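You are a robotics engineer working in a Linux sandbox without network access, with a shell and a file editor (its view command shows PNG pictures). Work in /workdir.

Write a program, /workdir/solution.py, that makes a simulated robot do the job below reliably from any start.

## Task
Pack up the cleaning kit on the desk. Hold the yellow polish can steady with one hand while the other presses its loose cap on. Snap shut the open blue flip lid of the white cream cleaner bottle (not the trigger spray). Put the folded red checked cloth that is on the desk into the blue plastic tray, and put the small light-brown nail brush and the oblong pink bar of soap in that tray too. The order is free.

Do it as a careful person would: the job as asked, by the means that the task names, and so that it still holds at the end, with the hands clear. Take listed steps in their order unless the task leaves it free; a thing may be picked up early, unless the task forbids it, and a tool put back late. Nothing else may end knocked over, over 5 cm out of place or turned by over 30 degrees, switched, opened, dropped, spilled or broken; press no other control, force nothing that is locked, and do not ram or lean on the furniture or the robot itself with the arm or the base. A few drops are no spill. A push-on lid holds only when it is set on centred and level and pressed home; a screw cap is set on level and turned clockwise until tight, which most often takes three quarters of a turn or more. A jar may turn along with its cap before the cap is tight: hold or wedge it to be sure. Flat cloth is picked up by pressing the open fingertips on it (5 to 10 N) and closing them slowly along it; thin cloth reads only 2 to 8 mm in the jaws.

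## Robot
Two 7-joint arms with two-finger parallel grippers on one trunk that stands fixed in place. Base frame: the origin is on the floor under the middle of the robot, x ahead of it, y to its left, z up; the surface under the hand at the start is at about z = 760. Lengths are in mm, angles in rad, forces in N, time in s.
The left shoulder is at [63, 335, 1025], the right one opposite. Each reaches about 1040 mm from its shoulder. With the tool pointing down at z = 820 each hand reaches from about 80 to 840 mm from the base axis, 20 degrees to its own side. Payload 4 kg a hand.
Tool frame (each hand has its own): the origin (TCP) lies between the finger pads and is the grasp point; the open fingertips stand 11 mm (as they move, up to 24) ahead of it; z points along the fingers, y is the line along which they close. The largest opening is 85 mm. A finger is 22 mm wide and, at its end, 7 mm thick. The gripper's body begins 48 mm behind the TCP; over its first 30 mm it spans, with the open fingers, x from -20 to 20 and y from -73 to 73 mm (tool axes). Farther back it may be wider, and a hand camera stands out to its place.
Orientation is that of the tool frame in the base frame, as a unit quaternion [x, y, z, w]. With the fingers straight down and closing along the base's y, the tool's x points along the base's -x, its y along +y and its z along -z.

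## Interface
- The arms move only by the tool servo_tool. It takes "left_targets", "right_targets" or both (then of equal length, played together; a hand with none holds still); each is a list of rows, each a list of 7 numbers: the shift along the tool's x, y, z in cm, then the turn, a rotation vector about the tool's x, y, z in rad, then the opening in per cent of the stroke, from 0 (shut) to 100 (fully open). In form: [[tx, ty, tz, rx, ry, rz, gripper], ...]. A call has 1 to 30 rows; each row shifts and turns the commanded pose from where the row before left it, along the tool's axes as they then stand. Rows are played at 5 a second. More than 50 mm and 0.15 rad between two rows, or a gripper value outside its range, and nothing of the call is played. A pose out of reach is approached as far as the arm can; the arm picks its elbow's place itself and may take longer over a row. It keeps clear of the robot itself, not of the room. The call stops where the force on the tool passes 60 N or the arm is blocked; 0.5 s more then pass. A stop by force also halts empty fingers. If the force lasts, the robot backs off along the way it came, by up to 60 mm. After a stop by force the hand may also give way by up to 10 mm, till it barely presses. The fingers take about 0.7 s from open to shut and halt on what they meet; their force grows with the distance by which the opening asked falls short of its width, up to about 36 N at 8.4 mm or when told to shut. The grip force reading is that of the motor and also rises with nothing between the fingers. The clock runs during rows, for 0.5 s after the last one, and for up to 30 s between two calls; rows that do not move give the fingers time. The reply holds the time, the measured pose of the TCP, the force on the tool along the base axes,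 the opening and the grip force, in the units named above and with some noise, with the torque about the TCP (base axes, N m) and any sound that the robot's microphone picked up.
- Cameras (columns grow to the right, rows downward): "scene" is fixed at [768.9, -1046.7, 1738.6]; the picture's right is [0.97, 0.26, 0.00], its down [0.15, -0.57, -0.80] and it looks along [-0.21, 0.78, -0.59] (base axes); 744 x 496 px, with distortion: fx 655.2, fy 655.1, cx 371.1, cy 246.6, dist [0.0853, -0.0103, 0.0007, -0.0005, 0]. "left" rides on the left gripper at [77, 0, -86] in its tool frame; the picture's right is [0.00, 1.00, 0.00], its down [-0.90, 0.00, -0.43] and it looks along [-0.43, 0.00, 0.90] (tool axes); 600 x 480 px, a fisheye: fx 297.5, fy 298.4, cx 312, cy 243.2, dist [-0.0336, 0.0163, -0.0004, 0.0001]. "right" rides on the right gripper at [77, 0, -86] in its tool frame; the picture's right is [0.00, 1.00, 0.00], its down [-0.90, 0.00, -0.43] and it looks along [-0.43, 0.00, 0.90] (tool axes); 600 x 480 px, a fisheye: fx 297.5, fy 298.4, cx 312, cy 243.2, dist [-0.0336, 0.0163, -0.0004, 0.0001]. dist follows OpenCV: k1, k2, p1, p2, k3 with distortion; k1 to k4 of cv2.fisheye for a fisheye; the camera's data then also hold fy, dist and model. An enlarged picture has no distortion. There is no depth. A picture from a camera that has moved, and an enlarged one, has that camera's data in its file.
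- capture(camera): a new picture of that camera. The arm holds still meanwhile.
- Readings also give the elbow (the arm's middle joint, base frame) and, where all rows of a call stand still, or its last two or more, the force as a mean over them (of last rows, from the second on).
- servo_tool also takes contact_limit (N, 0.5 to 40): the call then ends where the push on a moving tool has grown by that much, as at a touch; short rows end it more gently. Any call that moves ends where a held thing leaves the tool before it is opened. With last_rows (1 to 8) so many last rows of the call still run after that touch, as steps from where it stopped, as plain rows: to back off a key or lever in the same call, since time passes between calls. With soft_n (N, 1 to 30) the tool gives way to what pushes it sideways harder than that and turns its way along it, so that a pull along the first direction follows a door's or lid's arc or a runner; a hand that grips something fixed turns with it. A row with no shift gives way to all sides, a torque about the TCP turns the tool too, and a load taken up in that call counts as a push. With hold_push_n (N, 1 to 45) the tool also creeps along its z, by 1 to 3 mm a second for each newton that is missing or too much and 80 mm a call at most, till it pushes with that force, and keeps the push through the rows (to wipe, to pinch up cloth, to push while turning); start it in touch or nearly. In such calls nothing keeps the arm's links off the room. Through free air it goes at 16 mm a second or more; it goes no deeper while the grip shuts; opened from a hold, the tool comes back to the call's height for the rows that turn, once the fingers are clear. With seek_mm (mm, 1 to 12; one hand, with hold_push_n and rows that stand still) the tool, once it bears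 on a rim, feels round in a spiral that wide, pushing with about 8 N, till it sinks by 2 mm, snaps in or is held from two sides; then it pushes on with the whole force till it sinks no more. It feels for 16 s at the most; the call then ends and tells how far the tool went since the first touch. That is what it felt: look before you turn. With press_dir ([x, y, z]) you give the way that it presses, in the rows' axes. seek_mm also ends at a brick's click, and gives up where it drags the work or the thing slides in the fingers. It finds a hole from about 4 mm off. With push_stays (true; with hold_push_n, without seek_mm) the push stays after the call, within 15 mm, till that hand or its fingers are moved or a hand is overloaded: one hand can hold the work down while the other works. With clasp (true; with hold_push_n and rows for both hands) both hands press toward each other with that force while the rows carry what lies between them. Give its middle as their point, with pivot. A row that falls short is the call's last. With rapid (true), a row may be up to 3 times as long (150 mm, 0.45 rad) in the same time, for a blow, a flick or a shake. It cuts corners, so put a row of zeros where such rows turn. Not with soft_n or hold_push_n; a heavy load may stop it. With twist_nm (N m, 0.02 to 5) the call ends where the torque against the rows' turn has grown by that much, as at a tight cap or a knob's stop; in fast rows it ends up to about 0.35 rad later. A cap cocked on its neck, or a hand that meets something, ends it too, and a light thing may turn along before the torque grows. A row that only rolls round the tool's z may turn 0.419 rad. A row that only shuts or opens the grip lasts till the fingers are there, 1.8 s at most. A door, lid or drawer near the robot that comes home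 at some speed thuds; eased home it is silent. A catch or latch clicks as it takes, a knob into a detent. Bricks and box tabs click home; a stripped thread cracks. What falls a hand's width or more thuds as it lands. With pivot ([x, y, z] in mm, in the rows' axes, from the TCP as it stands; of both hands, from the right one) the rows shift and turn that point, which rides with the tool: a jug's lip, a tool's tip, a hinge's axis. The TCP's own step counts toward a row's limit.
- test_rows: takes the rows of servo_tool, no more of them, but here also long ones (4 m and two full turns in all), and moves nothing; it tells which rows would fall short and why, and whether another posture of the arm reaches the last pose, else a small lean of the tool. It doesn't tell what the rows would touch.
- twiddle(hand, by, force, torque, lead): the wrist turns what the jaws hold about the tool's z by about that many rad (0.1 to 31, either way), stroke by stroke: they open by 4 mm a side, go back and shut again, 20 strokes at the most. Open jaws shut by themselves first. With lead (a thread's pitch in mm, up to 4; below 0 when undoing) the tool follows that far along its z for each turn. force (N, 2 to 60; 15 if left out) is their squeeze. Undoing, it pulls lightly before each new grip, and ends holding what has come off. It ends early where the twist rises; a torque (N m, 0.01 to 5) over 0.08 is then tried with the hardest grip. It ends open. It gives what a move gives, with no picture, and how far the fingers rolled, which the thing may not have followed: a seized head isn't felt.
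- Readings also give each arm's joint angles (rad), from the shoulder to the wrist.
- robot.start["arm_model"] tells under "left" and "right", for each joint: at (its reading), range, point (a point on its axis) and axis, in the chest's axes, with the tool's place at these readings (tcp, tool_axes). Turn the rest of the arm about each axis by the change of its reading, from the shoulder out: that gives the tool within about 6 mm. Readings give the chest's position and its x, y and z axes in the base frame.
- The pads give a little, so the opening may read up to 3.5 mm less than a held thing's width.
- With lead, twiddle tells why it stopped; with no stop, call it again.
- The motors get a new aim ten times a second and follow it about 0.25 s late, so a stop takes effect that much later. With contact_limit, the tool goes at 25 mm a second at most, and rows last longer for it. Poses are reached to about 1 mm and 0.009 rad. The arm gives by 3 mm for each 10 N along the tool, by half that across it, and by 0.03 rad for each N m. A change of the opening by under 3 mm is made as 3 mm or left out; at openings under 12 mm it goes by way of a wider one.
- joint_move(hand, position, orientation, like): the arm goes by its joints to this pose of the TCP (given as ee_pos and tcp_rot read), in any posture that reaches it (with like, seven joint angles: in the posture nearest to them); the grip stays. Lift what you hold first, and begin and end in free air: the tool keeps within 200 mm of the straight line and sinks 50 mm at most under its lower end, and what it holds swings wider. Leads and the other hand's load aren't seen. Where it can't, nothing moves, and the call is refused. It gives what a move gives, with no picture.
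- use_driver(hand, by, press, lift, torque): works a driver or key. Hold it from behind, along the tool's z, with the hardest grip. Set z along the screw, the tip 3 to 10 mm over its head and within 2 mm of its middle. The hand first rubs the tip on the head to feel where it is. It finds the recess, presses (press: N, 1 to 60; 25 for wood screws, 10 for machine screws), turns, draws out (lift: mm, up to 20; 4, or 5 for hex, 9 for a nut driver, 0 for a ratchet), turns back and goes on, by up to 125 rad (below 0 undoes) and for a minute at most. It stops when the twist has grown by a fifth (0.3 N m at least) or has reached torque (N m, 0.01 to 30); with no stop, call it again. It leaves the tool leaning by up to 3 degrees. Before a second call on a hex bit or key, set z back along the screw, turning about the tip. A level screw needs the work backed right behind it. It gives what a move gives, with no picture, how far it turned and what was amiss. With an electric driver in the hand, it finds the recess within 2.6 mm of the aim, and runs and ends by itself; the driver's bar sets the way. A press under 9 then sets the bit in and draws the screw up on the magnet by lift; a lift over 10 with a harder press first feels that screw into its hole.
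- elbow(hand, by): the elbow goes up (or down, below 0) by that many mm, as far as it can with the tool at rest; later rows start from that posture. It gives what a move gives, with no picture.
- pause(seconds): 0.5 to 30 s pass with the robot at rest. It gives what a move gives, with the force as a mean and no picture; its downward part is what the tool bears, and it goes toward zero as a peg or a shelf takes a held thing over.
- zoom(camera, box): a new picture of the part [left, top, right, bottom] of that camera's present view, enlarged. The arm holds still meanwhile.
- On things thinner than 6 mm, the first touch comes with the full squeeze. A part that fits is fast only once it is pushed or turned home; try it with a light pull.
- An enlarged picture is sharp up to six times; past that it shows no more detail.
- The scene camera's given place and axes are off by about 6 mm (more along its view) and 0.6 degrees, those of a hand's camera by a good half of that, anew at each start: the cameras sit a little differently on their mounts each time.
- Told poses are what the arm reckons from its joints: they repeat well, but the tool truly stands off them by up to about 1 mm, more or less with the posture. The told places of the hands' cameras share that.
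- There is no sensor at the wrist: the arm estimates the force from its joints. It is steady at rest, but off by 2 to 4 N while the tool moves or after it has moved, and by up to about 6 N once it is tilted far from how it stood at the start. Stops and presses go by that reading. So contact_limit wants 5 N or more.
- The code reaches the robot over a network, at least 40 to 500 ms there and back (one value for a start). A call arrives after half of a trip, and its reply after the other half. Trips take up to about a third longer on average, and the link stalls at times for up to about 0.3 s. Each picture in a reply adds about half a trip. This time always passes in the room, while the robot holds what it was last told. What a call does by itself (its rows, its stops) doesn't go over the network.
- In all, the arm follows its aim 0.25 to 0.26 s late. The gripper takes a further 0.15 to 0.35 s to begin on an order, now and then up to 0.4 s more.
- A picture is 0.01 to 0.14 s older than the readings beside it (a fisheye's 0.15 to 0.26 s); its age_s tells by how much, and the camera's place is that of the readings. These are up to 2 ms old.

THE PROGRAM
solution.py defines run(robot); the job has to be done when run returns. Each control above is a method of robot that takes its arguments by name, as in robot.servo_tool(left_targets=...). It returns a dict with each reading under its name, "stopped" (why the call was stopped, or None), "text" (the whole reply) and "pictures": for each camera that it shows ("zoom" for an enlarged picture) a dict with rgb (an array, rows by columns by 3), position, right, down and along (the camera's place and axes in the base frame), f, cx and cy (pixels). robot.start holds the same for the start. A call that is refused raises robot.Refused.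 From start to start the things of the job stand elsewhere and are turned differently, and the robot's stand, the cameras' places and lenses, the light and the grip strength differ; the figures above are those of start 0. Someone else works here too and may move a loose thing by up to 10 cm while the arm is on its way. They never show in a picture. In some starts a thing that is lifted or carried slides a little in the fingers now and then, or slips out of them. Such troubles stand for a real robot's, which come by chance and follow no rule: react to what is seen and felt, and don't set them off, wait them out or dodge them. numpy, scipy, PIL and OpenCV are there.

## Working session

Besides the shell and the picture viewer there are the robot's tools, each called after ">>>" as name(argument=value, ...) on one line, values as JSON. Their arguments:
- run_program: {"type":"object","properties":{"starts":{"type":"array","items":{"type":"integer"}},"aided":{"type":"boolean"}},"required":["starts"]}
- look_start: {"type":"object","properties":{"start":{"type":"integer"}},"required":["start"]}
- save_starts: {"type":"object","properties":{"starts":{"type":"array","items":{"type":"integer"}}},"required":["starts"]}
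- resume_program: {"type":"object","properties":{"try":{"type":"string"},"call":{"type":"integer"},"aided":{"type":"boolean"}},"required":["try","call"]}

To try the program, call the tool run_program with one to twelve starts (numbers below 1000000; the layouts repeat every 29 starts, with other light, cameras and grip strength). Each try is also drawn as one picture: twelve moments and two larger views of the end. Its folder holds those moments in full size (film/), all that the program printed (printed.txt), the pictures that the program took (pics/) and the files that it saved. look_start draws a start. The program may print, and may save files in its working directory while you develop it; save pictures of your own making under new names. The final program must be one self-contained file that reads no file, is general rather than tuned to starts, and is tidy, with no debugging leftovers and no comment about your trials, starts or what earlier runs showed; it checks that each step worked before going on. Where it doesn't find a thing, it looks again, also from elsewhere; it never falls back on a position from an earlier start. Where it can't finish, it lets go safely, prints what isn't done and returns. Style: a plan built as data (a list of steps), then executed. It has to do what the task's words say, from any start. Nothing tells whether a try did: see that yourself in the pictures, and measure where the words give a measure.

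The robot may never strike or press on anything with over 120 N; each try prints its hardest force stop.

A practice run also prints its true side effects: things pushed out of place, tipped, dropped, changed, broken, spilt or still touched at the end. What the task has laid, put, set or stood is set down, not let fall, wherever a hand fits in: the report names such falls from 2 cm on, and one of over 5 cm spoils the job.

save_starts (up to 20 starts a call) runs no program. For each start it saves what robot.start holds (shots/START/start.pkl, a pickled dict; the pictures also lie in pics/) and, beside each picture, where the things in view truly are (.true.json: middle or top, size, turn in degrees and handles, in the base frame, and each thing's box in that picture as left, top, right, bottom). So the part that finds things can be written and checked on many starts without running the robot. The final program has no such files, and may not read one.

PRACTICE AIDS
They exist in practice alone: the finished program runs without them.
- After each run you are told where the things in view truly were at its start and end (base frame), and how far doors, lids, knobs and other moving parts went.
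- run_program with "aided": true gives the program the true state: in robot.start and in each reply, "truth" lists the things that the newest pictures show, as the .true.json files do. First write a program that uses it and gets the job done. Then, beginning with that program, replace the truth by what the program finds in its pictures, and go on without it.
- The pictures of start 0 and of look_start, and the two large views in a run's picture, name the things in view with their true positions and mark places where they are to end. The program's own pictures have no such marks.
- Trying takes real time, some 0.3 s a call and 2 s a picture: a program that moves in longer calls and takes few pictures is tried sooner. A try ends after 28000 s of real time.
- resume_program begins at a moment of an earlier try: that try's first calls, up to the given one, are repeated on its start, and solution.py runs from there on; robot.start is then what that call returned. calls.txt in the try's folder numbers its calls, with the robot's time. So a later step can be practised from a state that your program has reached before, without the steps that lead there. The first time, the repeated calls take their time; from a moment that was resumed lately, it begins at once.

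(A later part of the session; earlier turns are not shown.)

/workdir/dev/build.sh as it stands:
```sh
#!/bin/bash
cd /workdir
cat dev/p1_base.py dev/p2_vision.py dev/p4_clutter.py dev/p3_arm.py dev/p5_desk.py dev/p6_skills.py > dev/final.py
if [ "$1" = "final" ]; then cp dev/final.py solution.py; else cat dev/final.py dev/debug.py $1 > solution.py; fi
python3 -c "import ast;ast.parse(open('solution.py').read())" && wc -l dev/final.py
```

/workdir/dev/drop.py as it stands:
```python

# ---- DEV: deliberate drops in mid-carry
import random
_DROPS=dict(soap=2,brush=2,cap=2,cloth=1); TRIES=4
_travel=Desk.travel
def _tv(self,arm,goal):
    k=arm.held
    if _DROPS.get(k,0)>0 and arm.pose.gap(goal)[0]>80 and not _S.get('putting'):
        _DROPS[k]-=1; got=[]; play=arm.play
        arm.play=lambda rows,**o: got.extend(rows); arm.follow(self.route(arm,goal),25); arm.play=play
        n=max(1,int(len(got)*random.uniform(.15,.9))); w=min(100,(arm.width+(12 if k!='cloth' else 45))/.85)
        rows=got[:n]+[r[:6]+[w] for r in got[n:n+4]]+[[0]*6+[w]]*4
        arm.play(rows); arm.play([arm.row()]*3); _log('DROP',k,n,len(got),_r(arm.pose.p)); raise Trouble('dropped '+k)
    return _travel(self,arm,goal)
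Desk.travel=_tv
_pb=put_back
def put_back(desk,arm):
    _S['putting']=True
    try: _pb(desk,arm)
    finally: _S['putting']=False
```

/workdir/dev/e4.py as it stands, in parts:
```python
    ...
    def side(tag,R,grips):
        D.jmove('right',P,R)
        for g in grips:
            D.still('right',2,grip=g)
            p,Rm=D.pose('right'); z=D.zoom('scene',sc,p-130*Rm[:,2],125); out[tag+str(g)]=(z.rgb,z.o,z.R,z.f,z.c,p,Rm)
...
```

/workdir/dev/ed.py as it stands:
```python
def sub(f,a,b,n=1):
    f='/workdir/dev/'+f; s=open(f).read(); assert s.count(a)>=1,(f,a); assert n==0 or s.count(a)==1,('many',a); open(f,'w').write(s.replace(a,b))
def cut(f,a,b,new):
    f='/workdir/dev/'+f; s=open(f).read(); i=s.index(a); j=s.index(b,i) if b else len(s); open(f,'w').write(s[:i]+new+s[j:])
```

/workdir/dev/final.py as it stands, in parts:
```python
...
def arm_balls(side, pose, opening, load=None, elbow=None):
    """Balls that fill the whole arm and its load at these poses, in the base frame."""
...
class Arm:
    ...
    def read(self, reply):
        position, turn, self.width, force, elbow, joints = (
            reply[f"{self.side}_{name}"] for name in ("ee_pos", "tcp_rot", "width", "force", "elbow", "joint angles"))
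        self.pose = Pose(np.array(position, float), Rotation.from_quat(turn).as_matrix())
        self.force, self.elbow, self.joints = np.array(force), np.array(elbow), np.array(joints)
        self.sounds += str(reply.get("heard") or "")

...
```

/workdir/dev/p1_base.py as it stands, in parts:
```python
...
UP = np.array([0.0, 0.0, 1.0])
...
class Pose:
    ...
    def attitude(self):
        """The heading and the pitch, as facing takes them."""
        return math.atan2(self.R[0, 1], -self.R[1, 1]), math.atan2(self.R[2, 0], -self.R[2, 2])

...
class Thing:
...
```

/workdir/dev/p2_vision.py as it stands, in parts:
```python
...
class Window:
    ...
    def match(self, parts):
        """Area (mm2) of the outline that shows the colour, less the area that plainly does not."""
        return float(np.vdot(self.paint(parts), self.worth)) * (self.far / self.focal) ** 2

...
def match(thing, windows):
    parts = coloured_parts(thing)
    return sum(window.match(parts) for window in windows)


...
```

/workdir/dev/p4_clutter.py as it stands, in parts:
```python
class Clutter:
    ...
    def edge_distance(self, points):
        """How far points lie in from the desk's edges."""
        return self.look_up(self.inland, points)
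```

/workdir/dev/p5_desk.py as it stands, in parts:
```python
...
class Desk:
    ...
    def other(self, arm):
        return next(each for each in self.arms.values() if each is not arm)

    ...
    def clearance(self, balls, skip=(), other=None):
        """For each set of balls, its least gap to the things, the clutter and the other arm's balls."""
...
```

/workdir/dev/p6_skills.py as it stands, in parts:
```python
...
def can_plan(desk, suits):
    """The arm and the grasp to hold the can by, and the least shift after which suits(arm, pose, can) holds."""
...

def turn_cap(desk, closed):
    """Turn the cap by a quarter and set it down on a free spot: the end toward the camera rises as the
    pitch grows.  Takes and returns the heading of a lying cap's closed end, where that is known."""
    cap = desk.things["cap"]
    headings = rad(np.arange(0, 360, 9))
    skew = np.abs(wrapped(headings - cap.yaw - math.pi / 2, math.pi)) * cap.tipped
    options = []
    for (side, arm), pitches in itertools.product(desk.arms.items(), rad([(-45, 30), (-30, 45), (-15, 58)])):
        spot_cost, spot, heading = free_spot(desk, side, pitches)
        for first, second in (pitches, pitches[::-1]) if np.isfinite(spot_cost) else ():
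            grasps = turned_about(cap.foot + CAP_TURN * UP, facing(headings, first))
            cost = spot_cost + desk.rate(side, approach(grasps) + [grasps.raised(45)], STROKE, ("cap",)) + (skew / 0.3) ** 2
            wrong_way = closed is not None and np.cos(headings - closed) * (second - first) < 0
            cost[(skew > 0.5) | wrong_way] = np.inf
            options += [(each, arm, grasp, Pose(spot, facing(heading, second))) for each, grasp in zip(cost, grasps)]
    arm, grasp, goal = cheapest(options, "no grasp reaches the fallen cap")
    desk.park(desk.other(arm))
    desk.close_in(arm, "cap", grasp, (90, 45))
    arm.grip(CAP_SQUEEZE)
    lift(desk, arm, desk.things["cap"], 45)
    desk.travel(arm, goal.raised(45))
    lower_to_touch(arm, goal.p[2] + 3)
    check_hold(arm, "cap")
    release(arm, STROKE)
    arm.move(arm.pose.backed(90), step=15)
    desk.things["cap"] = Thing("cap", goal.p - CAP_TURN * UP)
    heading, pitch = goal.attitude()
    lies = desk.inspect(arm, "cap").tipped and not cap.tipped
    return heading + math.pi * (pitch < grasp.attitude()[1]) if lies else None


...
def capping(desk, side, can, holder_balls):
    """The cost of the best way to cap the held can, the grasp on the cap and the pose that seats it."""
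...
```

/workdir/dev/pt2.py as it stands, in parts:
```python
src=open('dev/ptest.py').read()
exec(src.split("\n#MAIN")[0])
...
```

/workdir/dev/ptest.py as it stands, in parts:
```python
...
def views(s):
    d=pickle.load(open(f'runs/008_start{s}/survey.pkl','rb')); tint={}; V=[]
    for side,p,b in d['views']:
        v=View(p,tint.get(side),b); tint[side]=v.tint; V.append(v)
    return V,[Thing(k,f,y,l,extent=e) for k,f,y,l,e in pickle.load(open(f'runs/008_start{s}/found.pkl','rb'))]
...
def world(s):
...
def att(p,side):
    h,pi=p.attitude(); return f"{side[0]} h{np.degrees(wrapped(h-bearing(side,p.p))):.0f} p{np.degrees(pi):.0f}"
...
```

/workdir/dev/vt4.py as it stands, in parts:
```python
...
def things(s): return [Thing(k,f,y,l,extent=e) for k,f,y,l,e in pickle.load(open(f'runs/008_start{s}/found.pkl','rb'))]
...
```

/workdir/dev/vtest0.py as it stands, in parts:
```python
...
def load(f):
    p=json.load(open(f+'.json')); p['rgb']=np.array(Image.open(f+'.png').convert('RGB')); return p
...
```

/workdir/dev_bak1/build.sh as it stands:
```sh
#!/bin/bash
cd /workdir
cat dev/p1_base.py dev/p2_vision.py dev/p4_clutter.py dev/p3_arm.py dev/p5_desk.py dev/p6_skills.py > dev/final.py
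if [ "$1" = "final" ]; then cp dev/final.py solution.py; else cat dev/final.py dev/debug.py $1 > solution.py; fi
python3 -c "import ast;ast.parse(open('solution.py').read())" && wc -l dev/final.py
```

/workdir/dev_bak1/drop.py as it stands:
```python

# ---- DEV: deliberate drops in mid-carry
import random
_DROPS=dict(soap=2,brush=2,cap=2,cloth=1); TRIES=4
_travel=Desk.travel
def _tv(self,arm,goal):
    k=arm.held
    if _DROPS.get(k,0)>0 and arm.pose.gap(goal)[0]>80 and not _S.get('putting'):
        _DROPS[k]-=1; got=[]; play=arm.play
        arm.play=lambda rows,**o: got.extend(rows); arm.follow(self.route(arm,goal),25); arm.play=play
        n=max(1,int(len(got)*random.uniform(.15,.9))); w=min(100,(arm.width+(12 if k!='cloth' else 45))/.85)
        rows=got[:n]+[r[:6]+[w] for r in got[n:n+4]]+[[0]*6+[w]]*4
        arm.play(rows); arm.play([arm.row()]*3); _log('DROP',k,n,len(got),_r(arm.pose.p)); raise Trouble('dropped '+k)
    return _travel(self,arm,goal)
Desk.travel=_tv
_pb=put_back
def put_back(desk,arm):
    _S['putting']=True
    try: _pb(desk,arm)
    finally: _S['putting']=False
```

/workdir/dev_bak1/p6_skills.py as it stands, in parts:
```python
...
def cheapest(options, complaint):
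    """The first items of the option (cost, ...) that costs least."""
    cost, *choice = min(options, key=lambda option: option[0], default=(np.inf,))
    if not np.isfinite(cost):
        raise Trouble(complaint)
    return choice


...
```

```bash
cd /workdir; python3 - <<'E'
exec(open('/workdir/dev/ed.py').read())
sub('p6_skills.py','''def turn_cap(desk, closed):
    """Turn the cap by a quarter and set it down on a free spot: the end toward the camera rises as the
    pitch grows.  Takes and returns the heading of a lying cap's closed end, where that is known."""
''','''def cap_turn(desk, closed):
    """The arm, the grasp and the last pose of a quarter turn: the end toward the camera rises as the pitch grows."""
''')
sub('p6_skills.py','''    arm, grasp, goal = cheapest(options, "no grasp reaches the fallen cap")
''','''    return cheapest(options, "no grasp reaches the fallen cap")


def turn_cap(desk, closed):
    """Turn the cap by a quarter and set it down on a free spot.  Takes and returns the heading of a
    lying cap's closed end, where that is known."""
    stood = not desk.things["cap"].tipped
    arm, grasp, goal = cap_turn(desk, closed)
''')
sub('p6_skills.py','''.tipped and not cap.tipped''','''.tipped and stood''')
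E
dev/build.sh; cat > dev/pt3.py <<'E'
exec(open('dev/ptest.py').read().split('\n#MAIN')[0])
rng=np.random.default_rng(int(sys.argv[1]))
for i in range(12):
    s=int(rng.integers(20)); desk=world(s)
    for k in('cloth','soap','brush'): desk.things.pop(k)
    while True:
        p=(desk.things['can'].foot+desk.things['cap'].foot)/2+np.r_[rng.normal(0,100,2),0]
        if desk.clearance(np.array([[[*p[:2],790,29]]]),('cap',))[0]>0 and desk.clutter.edge_distance(p[None])[0]>30: break
    gap=desk.clearance(np.array([[[*p[:2],790,29]]]),('cap',))[0]
    yaw=rng.uniform(0,np.pi); desk.things['cap']=Thing('cap',p,yaw,tipped=1); line=f'{s} {p[:2].round()} gap{gap:.0f} axis{np.degrees(yaw)-90:.0f}:'; t0=time.process_time(); closed=None
    try:
        for j in range(3):
            arm,g,goal=cap_turn(desk,closed); line+=f' [{att(g,arm.side)}>{att(goal,arm.side)} {goal.p[:2].round()}]'
            h,pi=goal.attitude(); closed=h+np.pi*(pi<g.attitude()[1]) if j==1 else None
            desk.things['cap']=Thing('cap',goal.p-30*UP,h+np.pi/2,tipped=int(j==1))
        t1=time.process_time()
        holder,hold,shift=can_plan(desk, lambda arm, pose, can: capping(desk, desk.other(arm).side, can, arm_balls(arm.side, pose, 57))[0]); line+=f' hold {holder.side[0]} {shift[:2].round()} {t1-t0:.0f}s'
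    except Trouble as e: line+=' '+str(e)
    print(line,flush=True)
E
(python3 dev/pt3.py 1 > /tmp/a.txt & python3 dev/pt3.py 2 > /tmp/b.txt; wait); cat /tmp/a.txt /tmp/b.txt
```

```text
1581 dev/final.py
9 [913. -87.] gap6 axis81: no grasp reaches the fallen cap
10 [ 799. -107.] gap30 axis9: [r h-8 p30>r h-91 p-45 [620.   0.]] [r h95 p-45>r h-91 p30 [620.   0.]] [r h-94 p-45>r h-91 p30 [620.   0.]] hold l [-173. -100.] 1s
1 [802. -64.] gap30 axis-53: [l h1 p30>l h96 p-45 [660. 160.]] [l h97 p-45>l h96 p30 [660. 160.]] [l h97 p-45>l h96 p30 [660. 160.]] hold r [0. 0.] 1s
0 [688. -19.] gap30 axis87: [l h119 p-45>l h81 p30 [620. 120.]] [l h84 p-45>l h81 p30 [620. 120.]] [l h84 p-45>l h81 p30 [620. 120.]] hold l [0. 0.] 1s
14 [ 654. -145.] gap30 axis-40: [r h118 p-15>r h-78 p58 [ 700. -120.]] [r h99 p-15>r h-78 p58 [ 700. -120.]] [r h-81 p-15>r h-78 p58 [ 700. -120.]] hold l [0. 0.] 1s
19 [844.  16.] gap30 axis-69: no grasp reaches the fallen cap
8 [703.  21.] gap29 axis75: [l h-82 p30>l h96 p-45 [660. 160.]] [l h97 p-45>l h96 p30 [660. 160.]] [l h97 p-45>l h96 p30 [660. 160.]] hold l [0. 0.] 1s
12 [796.  24.] gap30 axis-7: [l h14 p30>l h90 p-45 [580. 240.]] [l h91 p-45>l h90 p30 [580. 240.]] [l h91 p-45>l h90 p30 [580. 240.]] hold r [ 39. -23.] 1s
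7 [ 801. -178.] gap30 axis17: [r h-165 p-15>r h-78 p58 [ 700. -120.]] [r h99 p-15>r h-78 p58 [ 700. -120.]] [r h-81 p-15>r h-78 p58 [ 700. -120.]] hold l [0. 0.] 1s
1 [ 791. -129.] gap30 axis2: [r h-16 p30>r h92 p-45 [500. 160.]] [l h57 p-45>l h101 p30 [500. 160.]] [l h102 p-45>l h101 p30 [500. 160.]] hold r [0. 0.] 1s
13 [772.  42.] gap30 axis58: [r h-145 p-30>r h-86 p45 [660. -40.]] [r h100 p-30>r h-86 p45 [660. -40.]] [r h-89 p-15>r h-78 p58 [ 700. -120.]] hold r [0. 0.] 1s
10 [771. -92.] gap30 axis-56: [l h-23 p30>l h91 p-45 [620.   0.]] [r h95 p-45>r h-91 p30 [620.   0.]] [r h-94 p-45>r h-91 p30 [620.   0.]] hold l [-173. -100.] 1s
16 [ 746. -148.] gap30 axis-73: [r h-96 p-15>r h79 p58 [ 740. -320.]] [r h98 p-30>r h86 p45 [ 700. -400.]] [r h87 p-30>r h86 p45 [ 700. -400.]] hold l [0. 0.] 1s
5 [854. 138.] gap30 axis-41: [l h-13 p30>l h89 p-45 [660. 240.]] [l h90 p-45>l h89 p30 [660. 240.]] [l h90 p-45>l h89 p30 [660. 240.]] hold r [0. 0.] 1s
4 [872. -46.] gap25 axis-12: [r h-28 p45>r h85 p-30 [ 700. -160.]] [r h-96 p-30>r h85 p45 [ 700. -160.]] [r h93 p-30>r h85 p45 [ 700. -160.]] hold r [0. 0.] 1s
13 [689. 138.] gap30 axis24: [l h44 p30>l h109 p-45 [620. 240.]] [l h-81 p-45>l h110 p30 [580. 240.]] [l h109 p-45>l h110 p30 [580. 240.]] hold r [0. 0.] 1s
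18 [ 826. -227.] gap30 axis76: [r h55 p30>r h-96 p-45 [ 460. -360.]] [r h-59 p-45>r h-96 p30 [ 460. -360.]] [r h-95 p-45>r h-96 p30 [ 460. -360.]] hold l [0. 0.] 1s
19 [907.   7.] gap30 axis32: [r h14 p45>r h129 p-30 [ 500. -400.]] [r h-9 p-30>r h129 p45 [ 500. -400.]] [r h126 p-15>r h109 p58 [ 500. -400.]] hold l [-173. -100.] 1s
9 [ 718. -162.] gap30 axis71: [r h-113 p-15>r h124 p58 [ 460. -360.]] [r h-59 p-45>r h-96 p30 [ 460. -360.]] [r h-95 p-45>r h-96 p30 [ 460. -360.]] hold l [0. 0.] 1s
16 [911.  -3.] gap4 axis-8: no grasp reaches the fallen cap
5 [914.  33.] gap30 axis-55: [l h-26 p45>l h85 p-30 [700. 280.]] [l h95 p-45>l h85 p30 [660. 280.]] [l h86 p-45>l h85 p30 [660. 280.]] hold r [0. 0.] 1s
17 [844. -29.] gap30 axis19: [r h-3 p30>r h92 p-45 [ 700. -240.]] [r h91 p-30>r h-85 p45 [ 700. -280.]] [r h-86 p-30>r h-85 p45 [ 700. -280.]] hold l [0. 0.] 1s
3 [781. -85.] gap0 axis-72: [r h116 p-45>r h92 p30 [ 700. -240.]] [r h-89 p-30>r h-88 p45 [ 700. -240.]] [r h-89 p-30>r h-88 p45 [ 700. -240.]] hold l [0. 0.] 1s
2 [880. -26.] gap9 axis79: no grasp reaches the fallen cap
```

```bash
cd /workdir; sed -i 's/_DROPS=dict(soap=2,brush=2,cap=2,cloth=1); TRIES=4/_DROPS=dict(soap=1,brush=1,cap=1,cloth=1); ROUNDS=1/; s/random.uniform(.15,.9)/random.uniform(*dict(cloth=(.3,.55),cap=(.2,.7)).get(k,(.25,.6)))/' dev/drop.py; cat > dev/drops.py <<'E'
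import pickle,re,glob,sys,numpy as np
N=dict(cap='lid',cloth='checked cloth',brush='nail brush',soap='bar of soap')
for d in sorted(glob.glob(f'runs/{sys.argv[1]}_*')):
    V=pickle.load(open(d+'/views.pkl','rb')); L=open(d+'/log.txt').read().split('\n'); print(d)
    for i,l in enumerate(L):
        if l.startswith('DROP') or (l.startswith('#') and 'left the tool' in l):
            n=int(re.match(r'#(\d+)',[x for x in L[:i+1] if x.startswith('#')][-1])[1])
            k=l.split()[1] if l[0]=='D' else next((k for x in L[i:i+8] for k in N if x.startswith('== carry') and k in x),None)
            vs=[v for v in V if v['n']>n][:4]
            if not k or not vs: print('  ',l[:150]); continue
            t=vs[-1]['truth'][N[k]]; see=next((x for x in L[i:] if re.match(rf'\s+see#\d+ {k} ',x)),'')
            print('  ',n,l[:40],'->',t.get('centre'),'yaw',t.get('yaw'),'tilt',t.get('tilt'),'|',see.strip()[:70])
E
dev/build.sh dev/drop.py
```

```text
1581 dev/final.py
```

>>> run_program(starts=[19,30,33,36,40], aided=true)

```text
start 19: the program ran to its end; ended at 705 s after 289 calls; force stops 0; side effects: none; picture: runs/015_start19/film.png
truly, at the start (base frame, mm): furniture polish can middle [845.0, 128.0, 857.0], turned 99.0 degrees; cream cleaner flip lid middle [620.0, -280.0, 987.0], turned to 80.0 degrees (shut 0.0, open 150.0); checked cloth middle [518.0, 227.0, 765.0], its own corners [[615.0, 131.0, 761.0], [603.0, 131.0, 768.0], [618.0, 173.0, 766.0], [614.0, 148.0, 764.0]], 25% lying open; blue plastic tray middle [469.0, -95.0, 790.0], turned 104.0 degrees; nail brush middle [869.0, -39.0, 777.0], turned -40.0 degrees; bar of soap middle [691.0, 283.0, 775.0], turned 29.0 degrees; cream cleaner middle [620.0, -300.0, 863.0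], turned 0.0 degrees
truly, at the end (base frame, mm): furniture polish can middle [848.0, 128.0, 857.0], turned 100.0 degrees; cream cleaner flip lid middle [620.0, -300.0, 970.0], turned to -0.0 degrees (shut 0.0, open 150.0); checked cloth middle [518.0, -102.0, 780.0], its own corners [[607.0, -121.0, 769.0], [600.0, -160.0, 769.0], [595.0, -88.0, 779.0], [606.0, -107.0, 785.0]], 14% lying open; blue plastic tray middle [469.0, -95.0, 790.0], turned 104.0 degrees; nail brush middle [419.0, -57.0, 781.0], turned -92.0 degrees; bar of soap middle [415.0, -138.0, 779.0], turned -17.0 degrees; cream cleaner middle [620.0, -300.0, 863.0], turned 0.0 degrees
truly, parts that move: cream cleaner flip lid turns from 0 (shut) to 150 (open) degrees: 80 at the start, -0 to 80 on the way, -0 at the end; spray bottle trigger turns from 0 (shut) to 20 (open) degrees: -0 at the start, -0 to -0 on the way, -0 at the end
#40 dropped cloth
#79 the soap is not quite where it was
#88 dropped soap
#130 dropped brush
#183 dropped cap
All done.

start 30: the program ran to its end; ended at 599 s after 232 calls; force stops 0; side effects: saddle soap was dropped, not set down; bar of soap was let fall 6 cm into its place; picture: runs/015_start30/film.png
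truly, at the start (base frame, mm): furniture polish can middle [797.0, 71.0, 857.0], turned -53.0 degrees; cream cleaner flip lid middle [620.0, -280.0, 987.0], turned to 80.0 degrees (shut 0.0, open 150.0); checked cloth middle [518.0, 227.0, 765.0], its own corners [[615.0, 131.0, 761.0], [603.0, 131.0, 768.0], [618.0, 173.0, 766.0], [614.0, 148.0, 764.0]], 25% lying open; blue plastic tray middle [577.0, -97.0, 790.0], turned -97.0 degrees; nail brush middle [783.0, 158.0, 777.0], turned -20.0 degrees; bar of soap middle [792.0, 360.0, 775.0], turned 75.0 degrees; cream cleaner middle [620.0, -300.0, 863.0], turned 0.0 degrees
truly, at the end (base frame, mm): furniture polish can middle [707.0, 71.0, 857.0], turned -53.0 degrees; cream cleaner flip lid middle [620.0, -300.0, 970.0], turned to 0.0 degrees (shut 0.0, open 150.0); checked cloth middle [526.0, -75.0, 777.0], its own corners [[452.0, -54.0, 780.0], [469.0, -18.0, 783.0], [447.0, -74.0, 792.0], [454.0, -58.0, 777.0]], 15% lying open; blue plastic tray middle [577.0, -97.0, 790.0], turned -97.0 degrees; nail brush middle [627.0, -121.0, 782.0], turned -112.0 degrees; bar of soap middle [567.0, -37.0, 785.0], turned 2.0 degrees; cream cleaner middle [620.0, -300.0, 863.0], turned 0.0 degrees; lid middle [623.0, 208.0, 786.0], turned -121.0 degrees
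truly, parts that move: cream cleaner flip lid turns from 0 (shut) to 150 (open) degrees: 80 at the start, 0 to 80 on the way, 0 at the end; spray bottle trigger turns from 0 (shut) to 20 (open) degrees: -0 at the start, -0 to -0 on the way, -0 at the end
#39 dropped cloth
#83 dropped soap
#106 dropped brush
#158 dropped cap
#204 the cap is not quite where it was
#217 the cap is not quite where it was
#230 the cap is not quite where it was
Not done: press the cap on the can

start 33: the program ran to its end; ended at 661 s after 264 calls; force stops 0; side effects: seam brush was dropped, not set down; nail brush was let fall 9 cm into its place; picture: runs/015_start33/film.png
truly, at the start (base frame, mm): furniture polish can middle [798.0, 111.0, 857.0], turned -116.0 degrees; cream cleaner flip lid middle [570.0, -280.0, 987.0], turned to 80.0 degrees (shut 0.0, open 150.0); checked cloth middle [468.0, 227.0, 765.0], its own corners [[565.0, 131.0, 761.0], [553.0, 131.0, 768.0], [568.0, 173.0, 766.0], [564.0, 148.0, 764.0]], 25% lying open; blue plastic tray middle [483.0, -66.0, 790.0], turned 168.0 degrees; nail brush middle [722.0, 5.0, 777.0], turned -56.0 degrees; bar of soap middle [769.0, 200.0, 775.0], turned -178.0 degrees; cream cleaner middle [570.0, -300.0, 863.0], turned 0.0 degrees
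truly, at the end (base frame, mm): furniture polish can middle [797.0, 111.0, 857.0], turned -116.0 degrees; cream cleaner flip lid middle [570.0, -300.0, 970.0], turned to -0.0 degrees (shut 0.0, open 150.0); checked cloth middle [491.0, -24.0, 780.0], its own corners [[590.0, 24.0, 765.0], [574.0, 23.0, 768.0], [512.0, 49.0, 768.0], [518.0, 48.0, 765.0]], 13% lying open; blue plastic tray middle [481.0, -73.0, 790.0], turned 169.0 degrees; nail brush middle [573.0, -53.0, 782.0], turned -102.0 degrees; bar of soap middle [520.0, -160.0, 779.0], turned 125.0 degrees; cream cleaner middle [570.0, -300.0, 863.0], turned 0.0 degrees; spray bottle trigger middle [894.0, 294.0, 985.0], turned to -0.0 degrees (shut 0.0, open 20.0); tumbler middle [770.0, -630.0, 806.0], turned 0.0 degrees
truly, parts that move: cream cleaner flip lid turns from 0 (shut) to 150 (open) degrees: 80 at the start, -0 to 80 on the way, -0 at the end; spray bottle trigger turns from 0 (shut) to 20 (open) degrees: -0 at the start, -0 to -0 on the way, -0 at the end
#39 dropped cloth
#76 the soap is not quite where it was
#99 dropped soap
#141 dropped brush
#170 dropped cap
#198 the cap is not in the right hand, whose jaws read 65 mm
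All done.

start 36: the program ran to its end; ended at 879 s after 361 calls; force stops 0; side effects: saddle soap was dropped, not set down; bar of soap was let fall 8 cm into its place; picture: runs/015_start36/film.png
truly, at the start (base frame, mm): furniture polish can middle [780.0, 29.0, 857.0], turned 167.0 degrees; cream cleaner flip lid middle [620.0, -280.0, 987.0], turned to 80.0 degrees (shut 0.0, open 150.0); checked cloth middle [518.0, 227.0, 765.0], its own corners [[615.0, 131.0, 761.0], [603.0, 131.0, 768.0], [618.0, 173.0, 766.0], [614.0, 148.0, 764.0]], 25% lying open; blue plastic tray middle [442.0, -87.0, 790.0], turned 177.0 degrees; nail brush middle [775.0, 178.0, 777.0], turned -149.0 degrees; bar of soap middle [836.0, 302.0, 775.0], turned 58.0 degrees
truly, at the end (base frame, mm): furniture polish can middle [779.0, 29.0, 857.0], turned 167.0 degrees; cream cleaner flip lid middle [620.0, -300.0, 970.0], turned to -0.0 degrees (shut 0.0, open 150.0); checked cloth middle [457.0, -42.0, 780.0], its own corners [[481.0, 32.0, 767.0], [531.0, 30.0, 769.0], [491.0, 31.0, 792.0], [495.0, 28.0, 792.0]], 16% lying open; blue plastic tray middle [442.0, -87.0, 790.0], turned 177.0 degrees; nail brush middle [489.0, -158.0, 781.0], turned 147.0 degrees; bar of soap middle [558.0, 76.0, 775.0], turned -37.0 degrees; cream cleaner middle [620.0, -300.0, 863.0], turned 0.0 degrees
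truly, parts that move: cream cleaner flip lid turns from 0 (shut) to 150 (open) degrees: 80 at the start, -0 to 80 on the way, -0 at the end; spray bottle trigger turns from 0 (shut) to 20 (open) degrees: -0 at the start, -0 to -0 on the way, -0 at the end
#39 dropped cloth
#81 dropped soap
#101 no grasp reaches the soap
#112 no grasp reaches the soap
#123 no grasp reaches the soap
#146 dropped brush
#197 dropped cap
#254 the cap is not quite where it was
Not done: put the soap in the tray

start 40: the program ran to its end; ended at 505 s after 216 calls; force stops 0; side effects: none; picture: runs/015_start40/film.png
truly, at the start (base frame, mm): furniture polish can middle [748.0, 25.0, 857.0], turned -160.0 degrees; cream cleaner flip lid middle [570.0, -280.0, 987.0], turned to 80.0 degrees (shut 0.0, open 150.0); checked cloth middle [468.0, 227.0, 765.0], its own corners [[565.0, 131.0, 761.0], [553.0, 131.0, 768.0], [568.0, 173.0, 766.0], [564.0, 148.0, 764.0]], 25% lying open; blue plastic tray middle [480.0, -96.0, 790.0], turned 72.0 degrees; nail brush middle [640.0, 302.0, 777.0], turned -178.0 degrees; bar of soap middle [825.0, 146.0, 775.0], turned 98.0 degrees; cream cleaner middle [570.0, -300.0, 863.0], turned 0.0 degrees
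truly, at the end (base frame, mm): furniture polish can middle [748.0, 26.0, 857.0], turned -160.0 degrees; cream cleaner flip lid middle [570.0, -300.0, 970.0], turned to -0.0 degrees (shut 0.0, open 150.0); checked cloth middle [457.0, 93.0, 783.0], its own corners [[532.0, 10.0, 777.0], [532.0, 17.0, 781.0], [476.0, 8.0, 822.0], [472.0, 5.0, 820.0]], 17% lying open; blue plastic tray middle [480.0, -97.0, 790.0], turned 72.0 degrees; nail brush middle [431.0, -41.0, 781.0], turned 116.0 degrees; bar of soap middle [554.0, -81.0, 779.0], turned -154.0 degrees; cream cleaner middle [570.0, -300.0, 863.0], turned 0.0 degrees; spray bottle trigger middle [894.0, 294.0, 985.0], turned to -0.0 degrees (shut 0.0, open 20.0); tumbler middle [770.0, -630.0, 806.0], turned 0.0 degrees
truly, parts that move: cream cleaner flip lid turns from 0 (shut) to 150 (open) degrees: 80 at the start, -0 to 80 on the way, -0 at the end; spray bottle trigger turns from 0 (shut) to 20 (open) degrees: -0 at the start, -0 to -0 on the way, -0 at the end
#40 dropped cloth
#56 the cloth is not quite where it was
#58 the cloth is not quite where it was
#60 the cloth is not quite where it was
#69 dropped soap
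#114 dropped brush
#163 dropped cap
#183 no grasp reaches the fallen cap
#198 no grasp reaches the fallen cap
#214 no grasp reaches the fallen cap
Not done: put the cloth in the tray; press the cap on the can
```

```bash
cd /workdir; dev/build.sh; python3 dev/drops.py 015
```

```text
1581 dev/final.py
runs/015_start19
   40 DROP cloth 4 14 [527,39,987] -> [527.0, 116.0, 774.0] yaw None tilt None | see#51 cloth 4 [535,135] 74  [152,186,30] err[8,19] z774 tiltNone
   88 DROP soap 9 22 [417,72,877] -> [458.0, 132.0, 775.0] yaw -14.0 tilt 0 | see#100 soap 4 [457,131] 166  q0.87 err[-1,-1] 0d z775 tilt0
   130 DROP brush 7 20 [623,-47,875] -> [685.0, -54.0, 777.0] yaw -7.0 tilt 0 | see#142 brush 4 [688,-53] -7  q0.84 err[3,1] 0d z777 tilt0
   183 DROP cap 3 13 [773,-32,968] -> [876.0, 12.0, 786.0] yaw -118.0 tilt 180 | see#199 cap 4 [876,17] 0  q0.82 err[0,5] z786 tilt180
runs/015_start30
   39 DROP cloth 5 16 [524,38,988] -> [534.0, 93.0, 771.0] yaw None tilt None | see#51 cloth 4 [536,93] 56  [127,198,30] err[2,0] z771 tiltNone
   83 DROP soap 13 24 [598,4,885] -> [567.0, -37.0, 785.0] yaw 2.0 tilt 177 | see#95 soap 4 [563,-37] -2 tip1 q0.71 err[-4,-0] -4d z785 tilt177
   106 DROP brush 5 18 [684,86,887] -> [694.0, 128.0, 778.0] yaw 7.0 tilt 90 | see#117 brush 4 [692,129] 368 tip1 q0.92 err[-2,1] 1d z778 tilt90
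   158 DROP cap 3 14 [774,-32,968] -> [838.0, -56.0, 789.0] yaw 57.0 tilt 90 | see#174 cap 4 [836,-55] 53 tip1 q0.88 err[-2,1] z789 tilt90
runs/015_start33
   39 DROP cloth 5 12 [500,56,981] -> [504.0, 131.0, 781.0] yaw None tilt None | see#50 cloth 4 [512,138] 90  [100,204,30] err[8,7] z781 tiltNone
   99 DROP soap 8 22 [615,58,890] -> [661.0, 72.0, 775.0] yaw 121.0 tilt 0 | see#111 soap 4 [663,73] 120  q0.87 err[2,1] -1d z775 tilt0
   141 DROP brush 11 22 [518,-57,878] -> [573.0, -53.0, 782.0] yaw -102.0 tilt 90 | see#152 brush 4 [573,-51] 77 tip1 q0.76 err[0,2] -1d z782 tilt90
   170 DROP cap 7 13 [784,-3,1030] -> [836.0, -192.0, 789.0] yaw -166.0 tilt 90 | see#187 cap 4 [837,-192] 194 tip1 q0.87 err[1,0] z789 tilt90
runs/015_start36
   39 DROP cloth 4 12 [459,56,982] -> [458.0, 112.0, 777.0] yaw None tilt None | see#50 cloth 4 [463,129] 88  [117,186,30] err[5,17] z777 tiltNone
   81 DROP soap 14 27 [559,35,876] -> [565.0, 77.0, 775.0] yaw -28.0 tilt 0 | see#93 soap 4 NONE {'centre': [565.0, 77.0, 775.0], 'yaw': -28.0, 'til
   146 DROP brush 7 21 [593,24,878] -> [654.0, 54.0, 777.0] yaw 167.0 tilt 0 | see#159 brush 4 [657,52] -13  q0.83 err[3,-2] -0d z777 tilt0
   197 DROP cap 5 13 [777,-45,1020] -> [610.0, -27.0, 786.0] yaw -22.0 tilt 180 | see#212 cap 4 [611,-28] 0  q0.71 err[1,-1] z786 tilt180
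runs/015_start40
   40 DROP cloth 7 17 [444,18,991] -> [457.0, 93.0, 783.0] yaw None tilt None | see#51 cloth 4 [462,107] 39  [106,172,30] err[5,14] z783 tiltNone
   69 DROP soap 12 22 [550,-28,887] -> [606.0, 118.0, 775.0] yaw -100.0 tilt 180 | see#82 soap 4 [604,115] 79  q0.87 err[-2,-3] -1d z775 tilt180
   114 DROP brush 5 18 [548,117,869] -> [573.0, 158.0, 777.0] yaw 153.0 tilt 0 | see#125 brush 4 [573,157] -28  q0.77 err[-0,-1] -1d z777 tilt0
   163 DROP cap 5 13 [776,-31,1019] -> [919.0, -95.0, 821.0] yaw 105.0 tilt 110 | see#179 cap 4 [934,-97] -8 tip1 q0.63 err[15,-2] z821 tilt110
```

```bash
cd /workdir; f(){ awk -v a=$2 -v b=$3 '{if(match($0,/#[0-9]+/)){n=substr($0,RSTART+1,RLENGTH-1)+0}} n>=a&&n<=b' runs/$1/log.txt | grep -E "$4" | cut -c1-${5:-130}; echo; }; f 015_start30 174 230 'see.* cap|TROUBLE|cap \[|JUMP'; f 015_start33 187 215 'see.* cap|TROUBLE|cap \[|JUMP|w6'; f 015_start36 212 260 'see.* cap|TROUBLE|JUMP';  f 015_start40 51 60 'see.* (cloth|tray)|TROUBLE|JUMP|^#5[2-9]'; f 015_start36 93 123 'see.* (soap|tray)'; declare -f f > dev/f.sh
```

```text
   see#174 cap 4 [836,-55] 53 tip1 q0.88 err[-2,1] z789 tilt90
   see#178 cap 2 [837,-53] 57 tip1 q0.92 err[-1,3] z789 tilt90
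   see#182 cap 1 [837,-55] 56 tip1 q0.89 err[-1,1] z789 tilt90
   see#184 cap 1 [837,-55] 57 tip1 q0.90 err[-1,1] z789 tilt90
#187 t492 l 3 [837.4,-54.3,835] [-27,29] F[0,1,1] w53.2 J[0.1,0.4,-0.1,0.9,0.1]   [cap [-2,1,3] t90]
#188 t498 l 26 [619.1,198.9,834.1] [60,-45] F[-0,0,-0] w53.2 J[-0.1,0.9,-0.6,1.6,-0.8]   [cap [-1,0,3] t164]
#189 t503 l 18 6 [619,198.8,792.7] [60,-45] F[0,1,2] w53.2 J[-0.1,0.9,-0.6,1.6,-0.8] STOP r17 touch  [cap [-2,1,3] t165]
#190 t504 l 2 [619,198.8,792.7] [60,-45] F[0,1,2] w84.8 J[-0.1,0.9,-0.6,1.6,-0.8]   [cap [12,-1,-2] t180]
   see#195 cap 2 [624,209] 0  q0.60 err[1,1] z786 tilt180
   see#202 cap 1 [621,202] 0  q0.84 err[-2,-6] z786 tilt180
   see#204 cap 1 [621,192] 173 tip1 q0.74 err[-2,-16] z786 tilt180
TROUBLE the cap is not quite where it was
   see#208 cap 2 [624,209] 0  q0.59 err[1,1] z786 tilt180
   see#215 cap 1 [621,203] 0  q0.85 err[-2,-5] z786 tilt180
   see#217 cap 1 [622,193] 173 tip1 q0.75 err[-1,-15] z786 tilt180
TROUBLE the cap is not quite where it was
   see#221 cap 2 [624,210] 0  q0.58 err[1,2] z786 tilt180
   see#228 cap 1 [621,203] 0  q0.85 err[-2,-5] z786 tilt180
   see#230 cap 1 [623,194] 173 tip1 q0.75 err[-0,-14] z786 tilt180
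TROUBLE the cap is not quite where it was

   see#187 cap 4 [837,-192] 194 tip1 q0.87 err[1,0] z789 tilt90
   see#191 cap 2 [838,-193] 194 tip1 q0.91 err[2,-1] z789 tilt90
   see#194 cap 1 [838,-197] 14 tip1 q0.86 err[2,-5] z789 tilt90
   see#196 cap 1 [837,-195] 15 tip1 q0.88 err[1,-3] z789 tilt90
#198 t491 r 2 [836.6,-194.5,791.6] [-53,45] F[-1,3,3] w65.1 J[0.6,0.5,0.2,1.1,-1.5]   
TROUBLE the cap is not in the right hand, whose jaws read 65 mm
   JUMP#198-199 lid [837,-193,788] [843,-192,788] -166.0 -166.0 90
   JUMP#199-207 lid [843,-192,788] [837,-193,789] -166.0 -166.0 90
   see#208 cap 4 [839,-193] 194 tip1 q0.86 err[2,0] z789 tilt90
   see#212 cap 2 [839,-193] 194 tip1 q0.92 err[2,-0] z789 tilt90
   see#215 cap 1 [839,-197] 14 tip1 q0.86 err[2,-4] z789 tilt90

   see#212 cap 4 [611,-28] 0  q0.71 err[1,-1] z786 tilt180
   see#216 cap 2 [612,-27] 0  q0.82 err[2,-0] z786 tilt180
   see#224 cap 1 [608,-28] 0  q0.60 err[-2,-1] z786 tilt180
   see#226 cap 1 [607,-27] 0  q0.62 err[-3,-0] z786 tilt180
   see#237 cap 2 [682,-113] 0  q0.82 err[1,2] z788 tilt90
   see#254 cap 1 [682,-113] 31 tip1 q0.90 err[-1,1] z789 tilt90
TROUBLE the cap is not quite where it was
   see#260 cap 2 [685,-115] 31 tip1 q0.88 err[2,-1] z789 tilt90

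   see#51 tray 4 [479,-98] -19  q0.84 err[-1,-2] -1d z790 tilt0
   see#51 cloth 4 [462,107] 39  [106,172,30] err[5,14] z783 tiltNone
#52 t133 r 11 [541,-479.9,1130.8] [5,14] F[-0,-3,-0] w84.8 J[-0.2,1.3,-0,1.4,0.4]   
#53 t137 l 10 [474.5,116.9,935.3] [39,0] F[-1,0,1] w85.3 J[-0,1.6,0,1.1,-1.2]   
   see#54 cloth 1 [449,86] 40  [165,189,30] err[-8,-7] z783 tiltNone
#55 t141 l 17 14 [460.1,97.2,854.9] [39,-0] F[0,1,2] w84.8 J[-0,1.7,0,0.8,-1.2]   
   see#56 cloth 1 [430,73] 85  [250,102,30] err[-27,-20] z783 tiltNone
TROUBLE the cloth is not quite where it was
#57 t148 l 20 [432.3,102.4,935.1] [-95,0] F[-1,-0,-0] w85.3 J[-0.6,1.7,0.3,1.1,0.8]   
   see#58 cloth 1 [467,106] 39  [105,183,30] err[10,13] z783 tiltNone
TROUBLE the cloth is not quite where it was
#59 t153 l 20 [478.4,114.7,934.7] [40,-0] F[-1,-0,0] w85.3 J[-0,1.6,0,1.1,-1.2]   
   see#60 cloth 1 [430,71] 30  [107,201,30] err[-27,-22] z783 tiltNone
TROUBLE the cloth is not quite where it was

   see#93 tray 4 [444,-87] 87  q0.85 err[2,-0] -0d z790 tilt0
   see#93 soap 4 NONE {'centre': [565.0, 77.0, 775.0], 'yaw': -28.0, 'tilt': 0, 'foot_top_z': [760.0, 790.0], 'n': 93}    
   see#101 soap 8 NONE {'centre': [565.0, 77.0, 775.0], 'yaw': -28.0, 'tilt': 0, 'foot_top_z': [760.0, 790.0], 'n': 101}    
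   see#101 soap 4 [567,76] -29  q0.70 err[2,-1] -1d z775 tilt0
   see#112 tray 4 [443,-87] 87  q0.87 err[1,-0] -0d z790 tilt0
   see#112 soap 4 [568,75] -29  q0.67 err[3,-2] -1d z775 tilt0
   see#123 tray 4 [443,-88] 86  q0.85 err[1,-1] -1d z790 tilt0
   see#123 soap 4 [568,76] -29  q0.64 err[3,-1] -1d z775 tilt0
```

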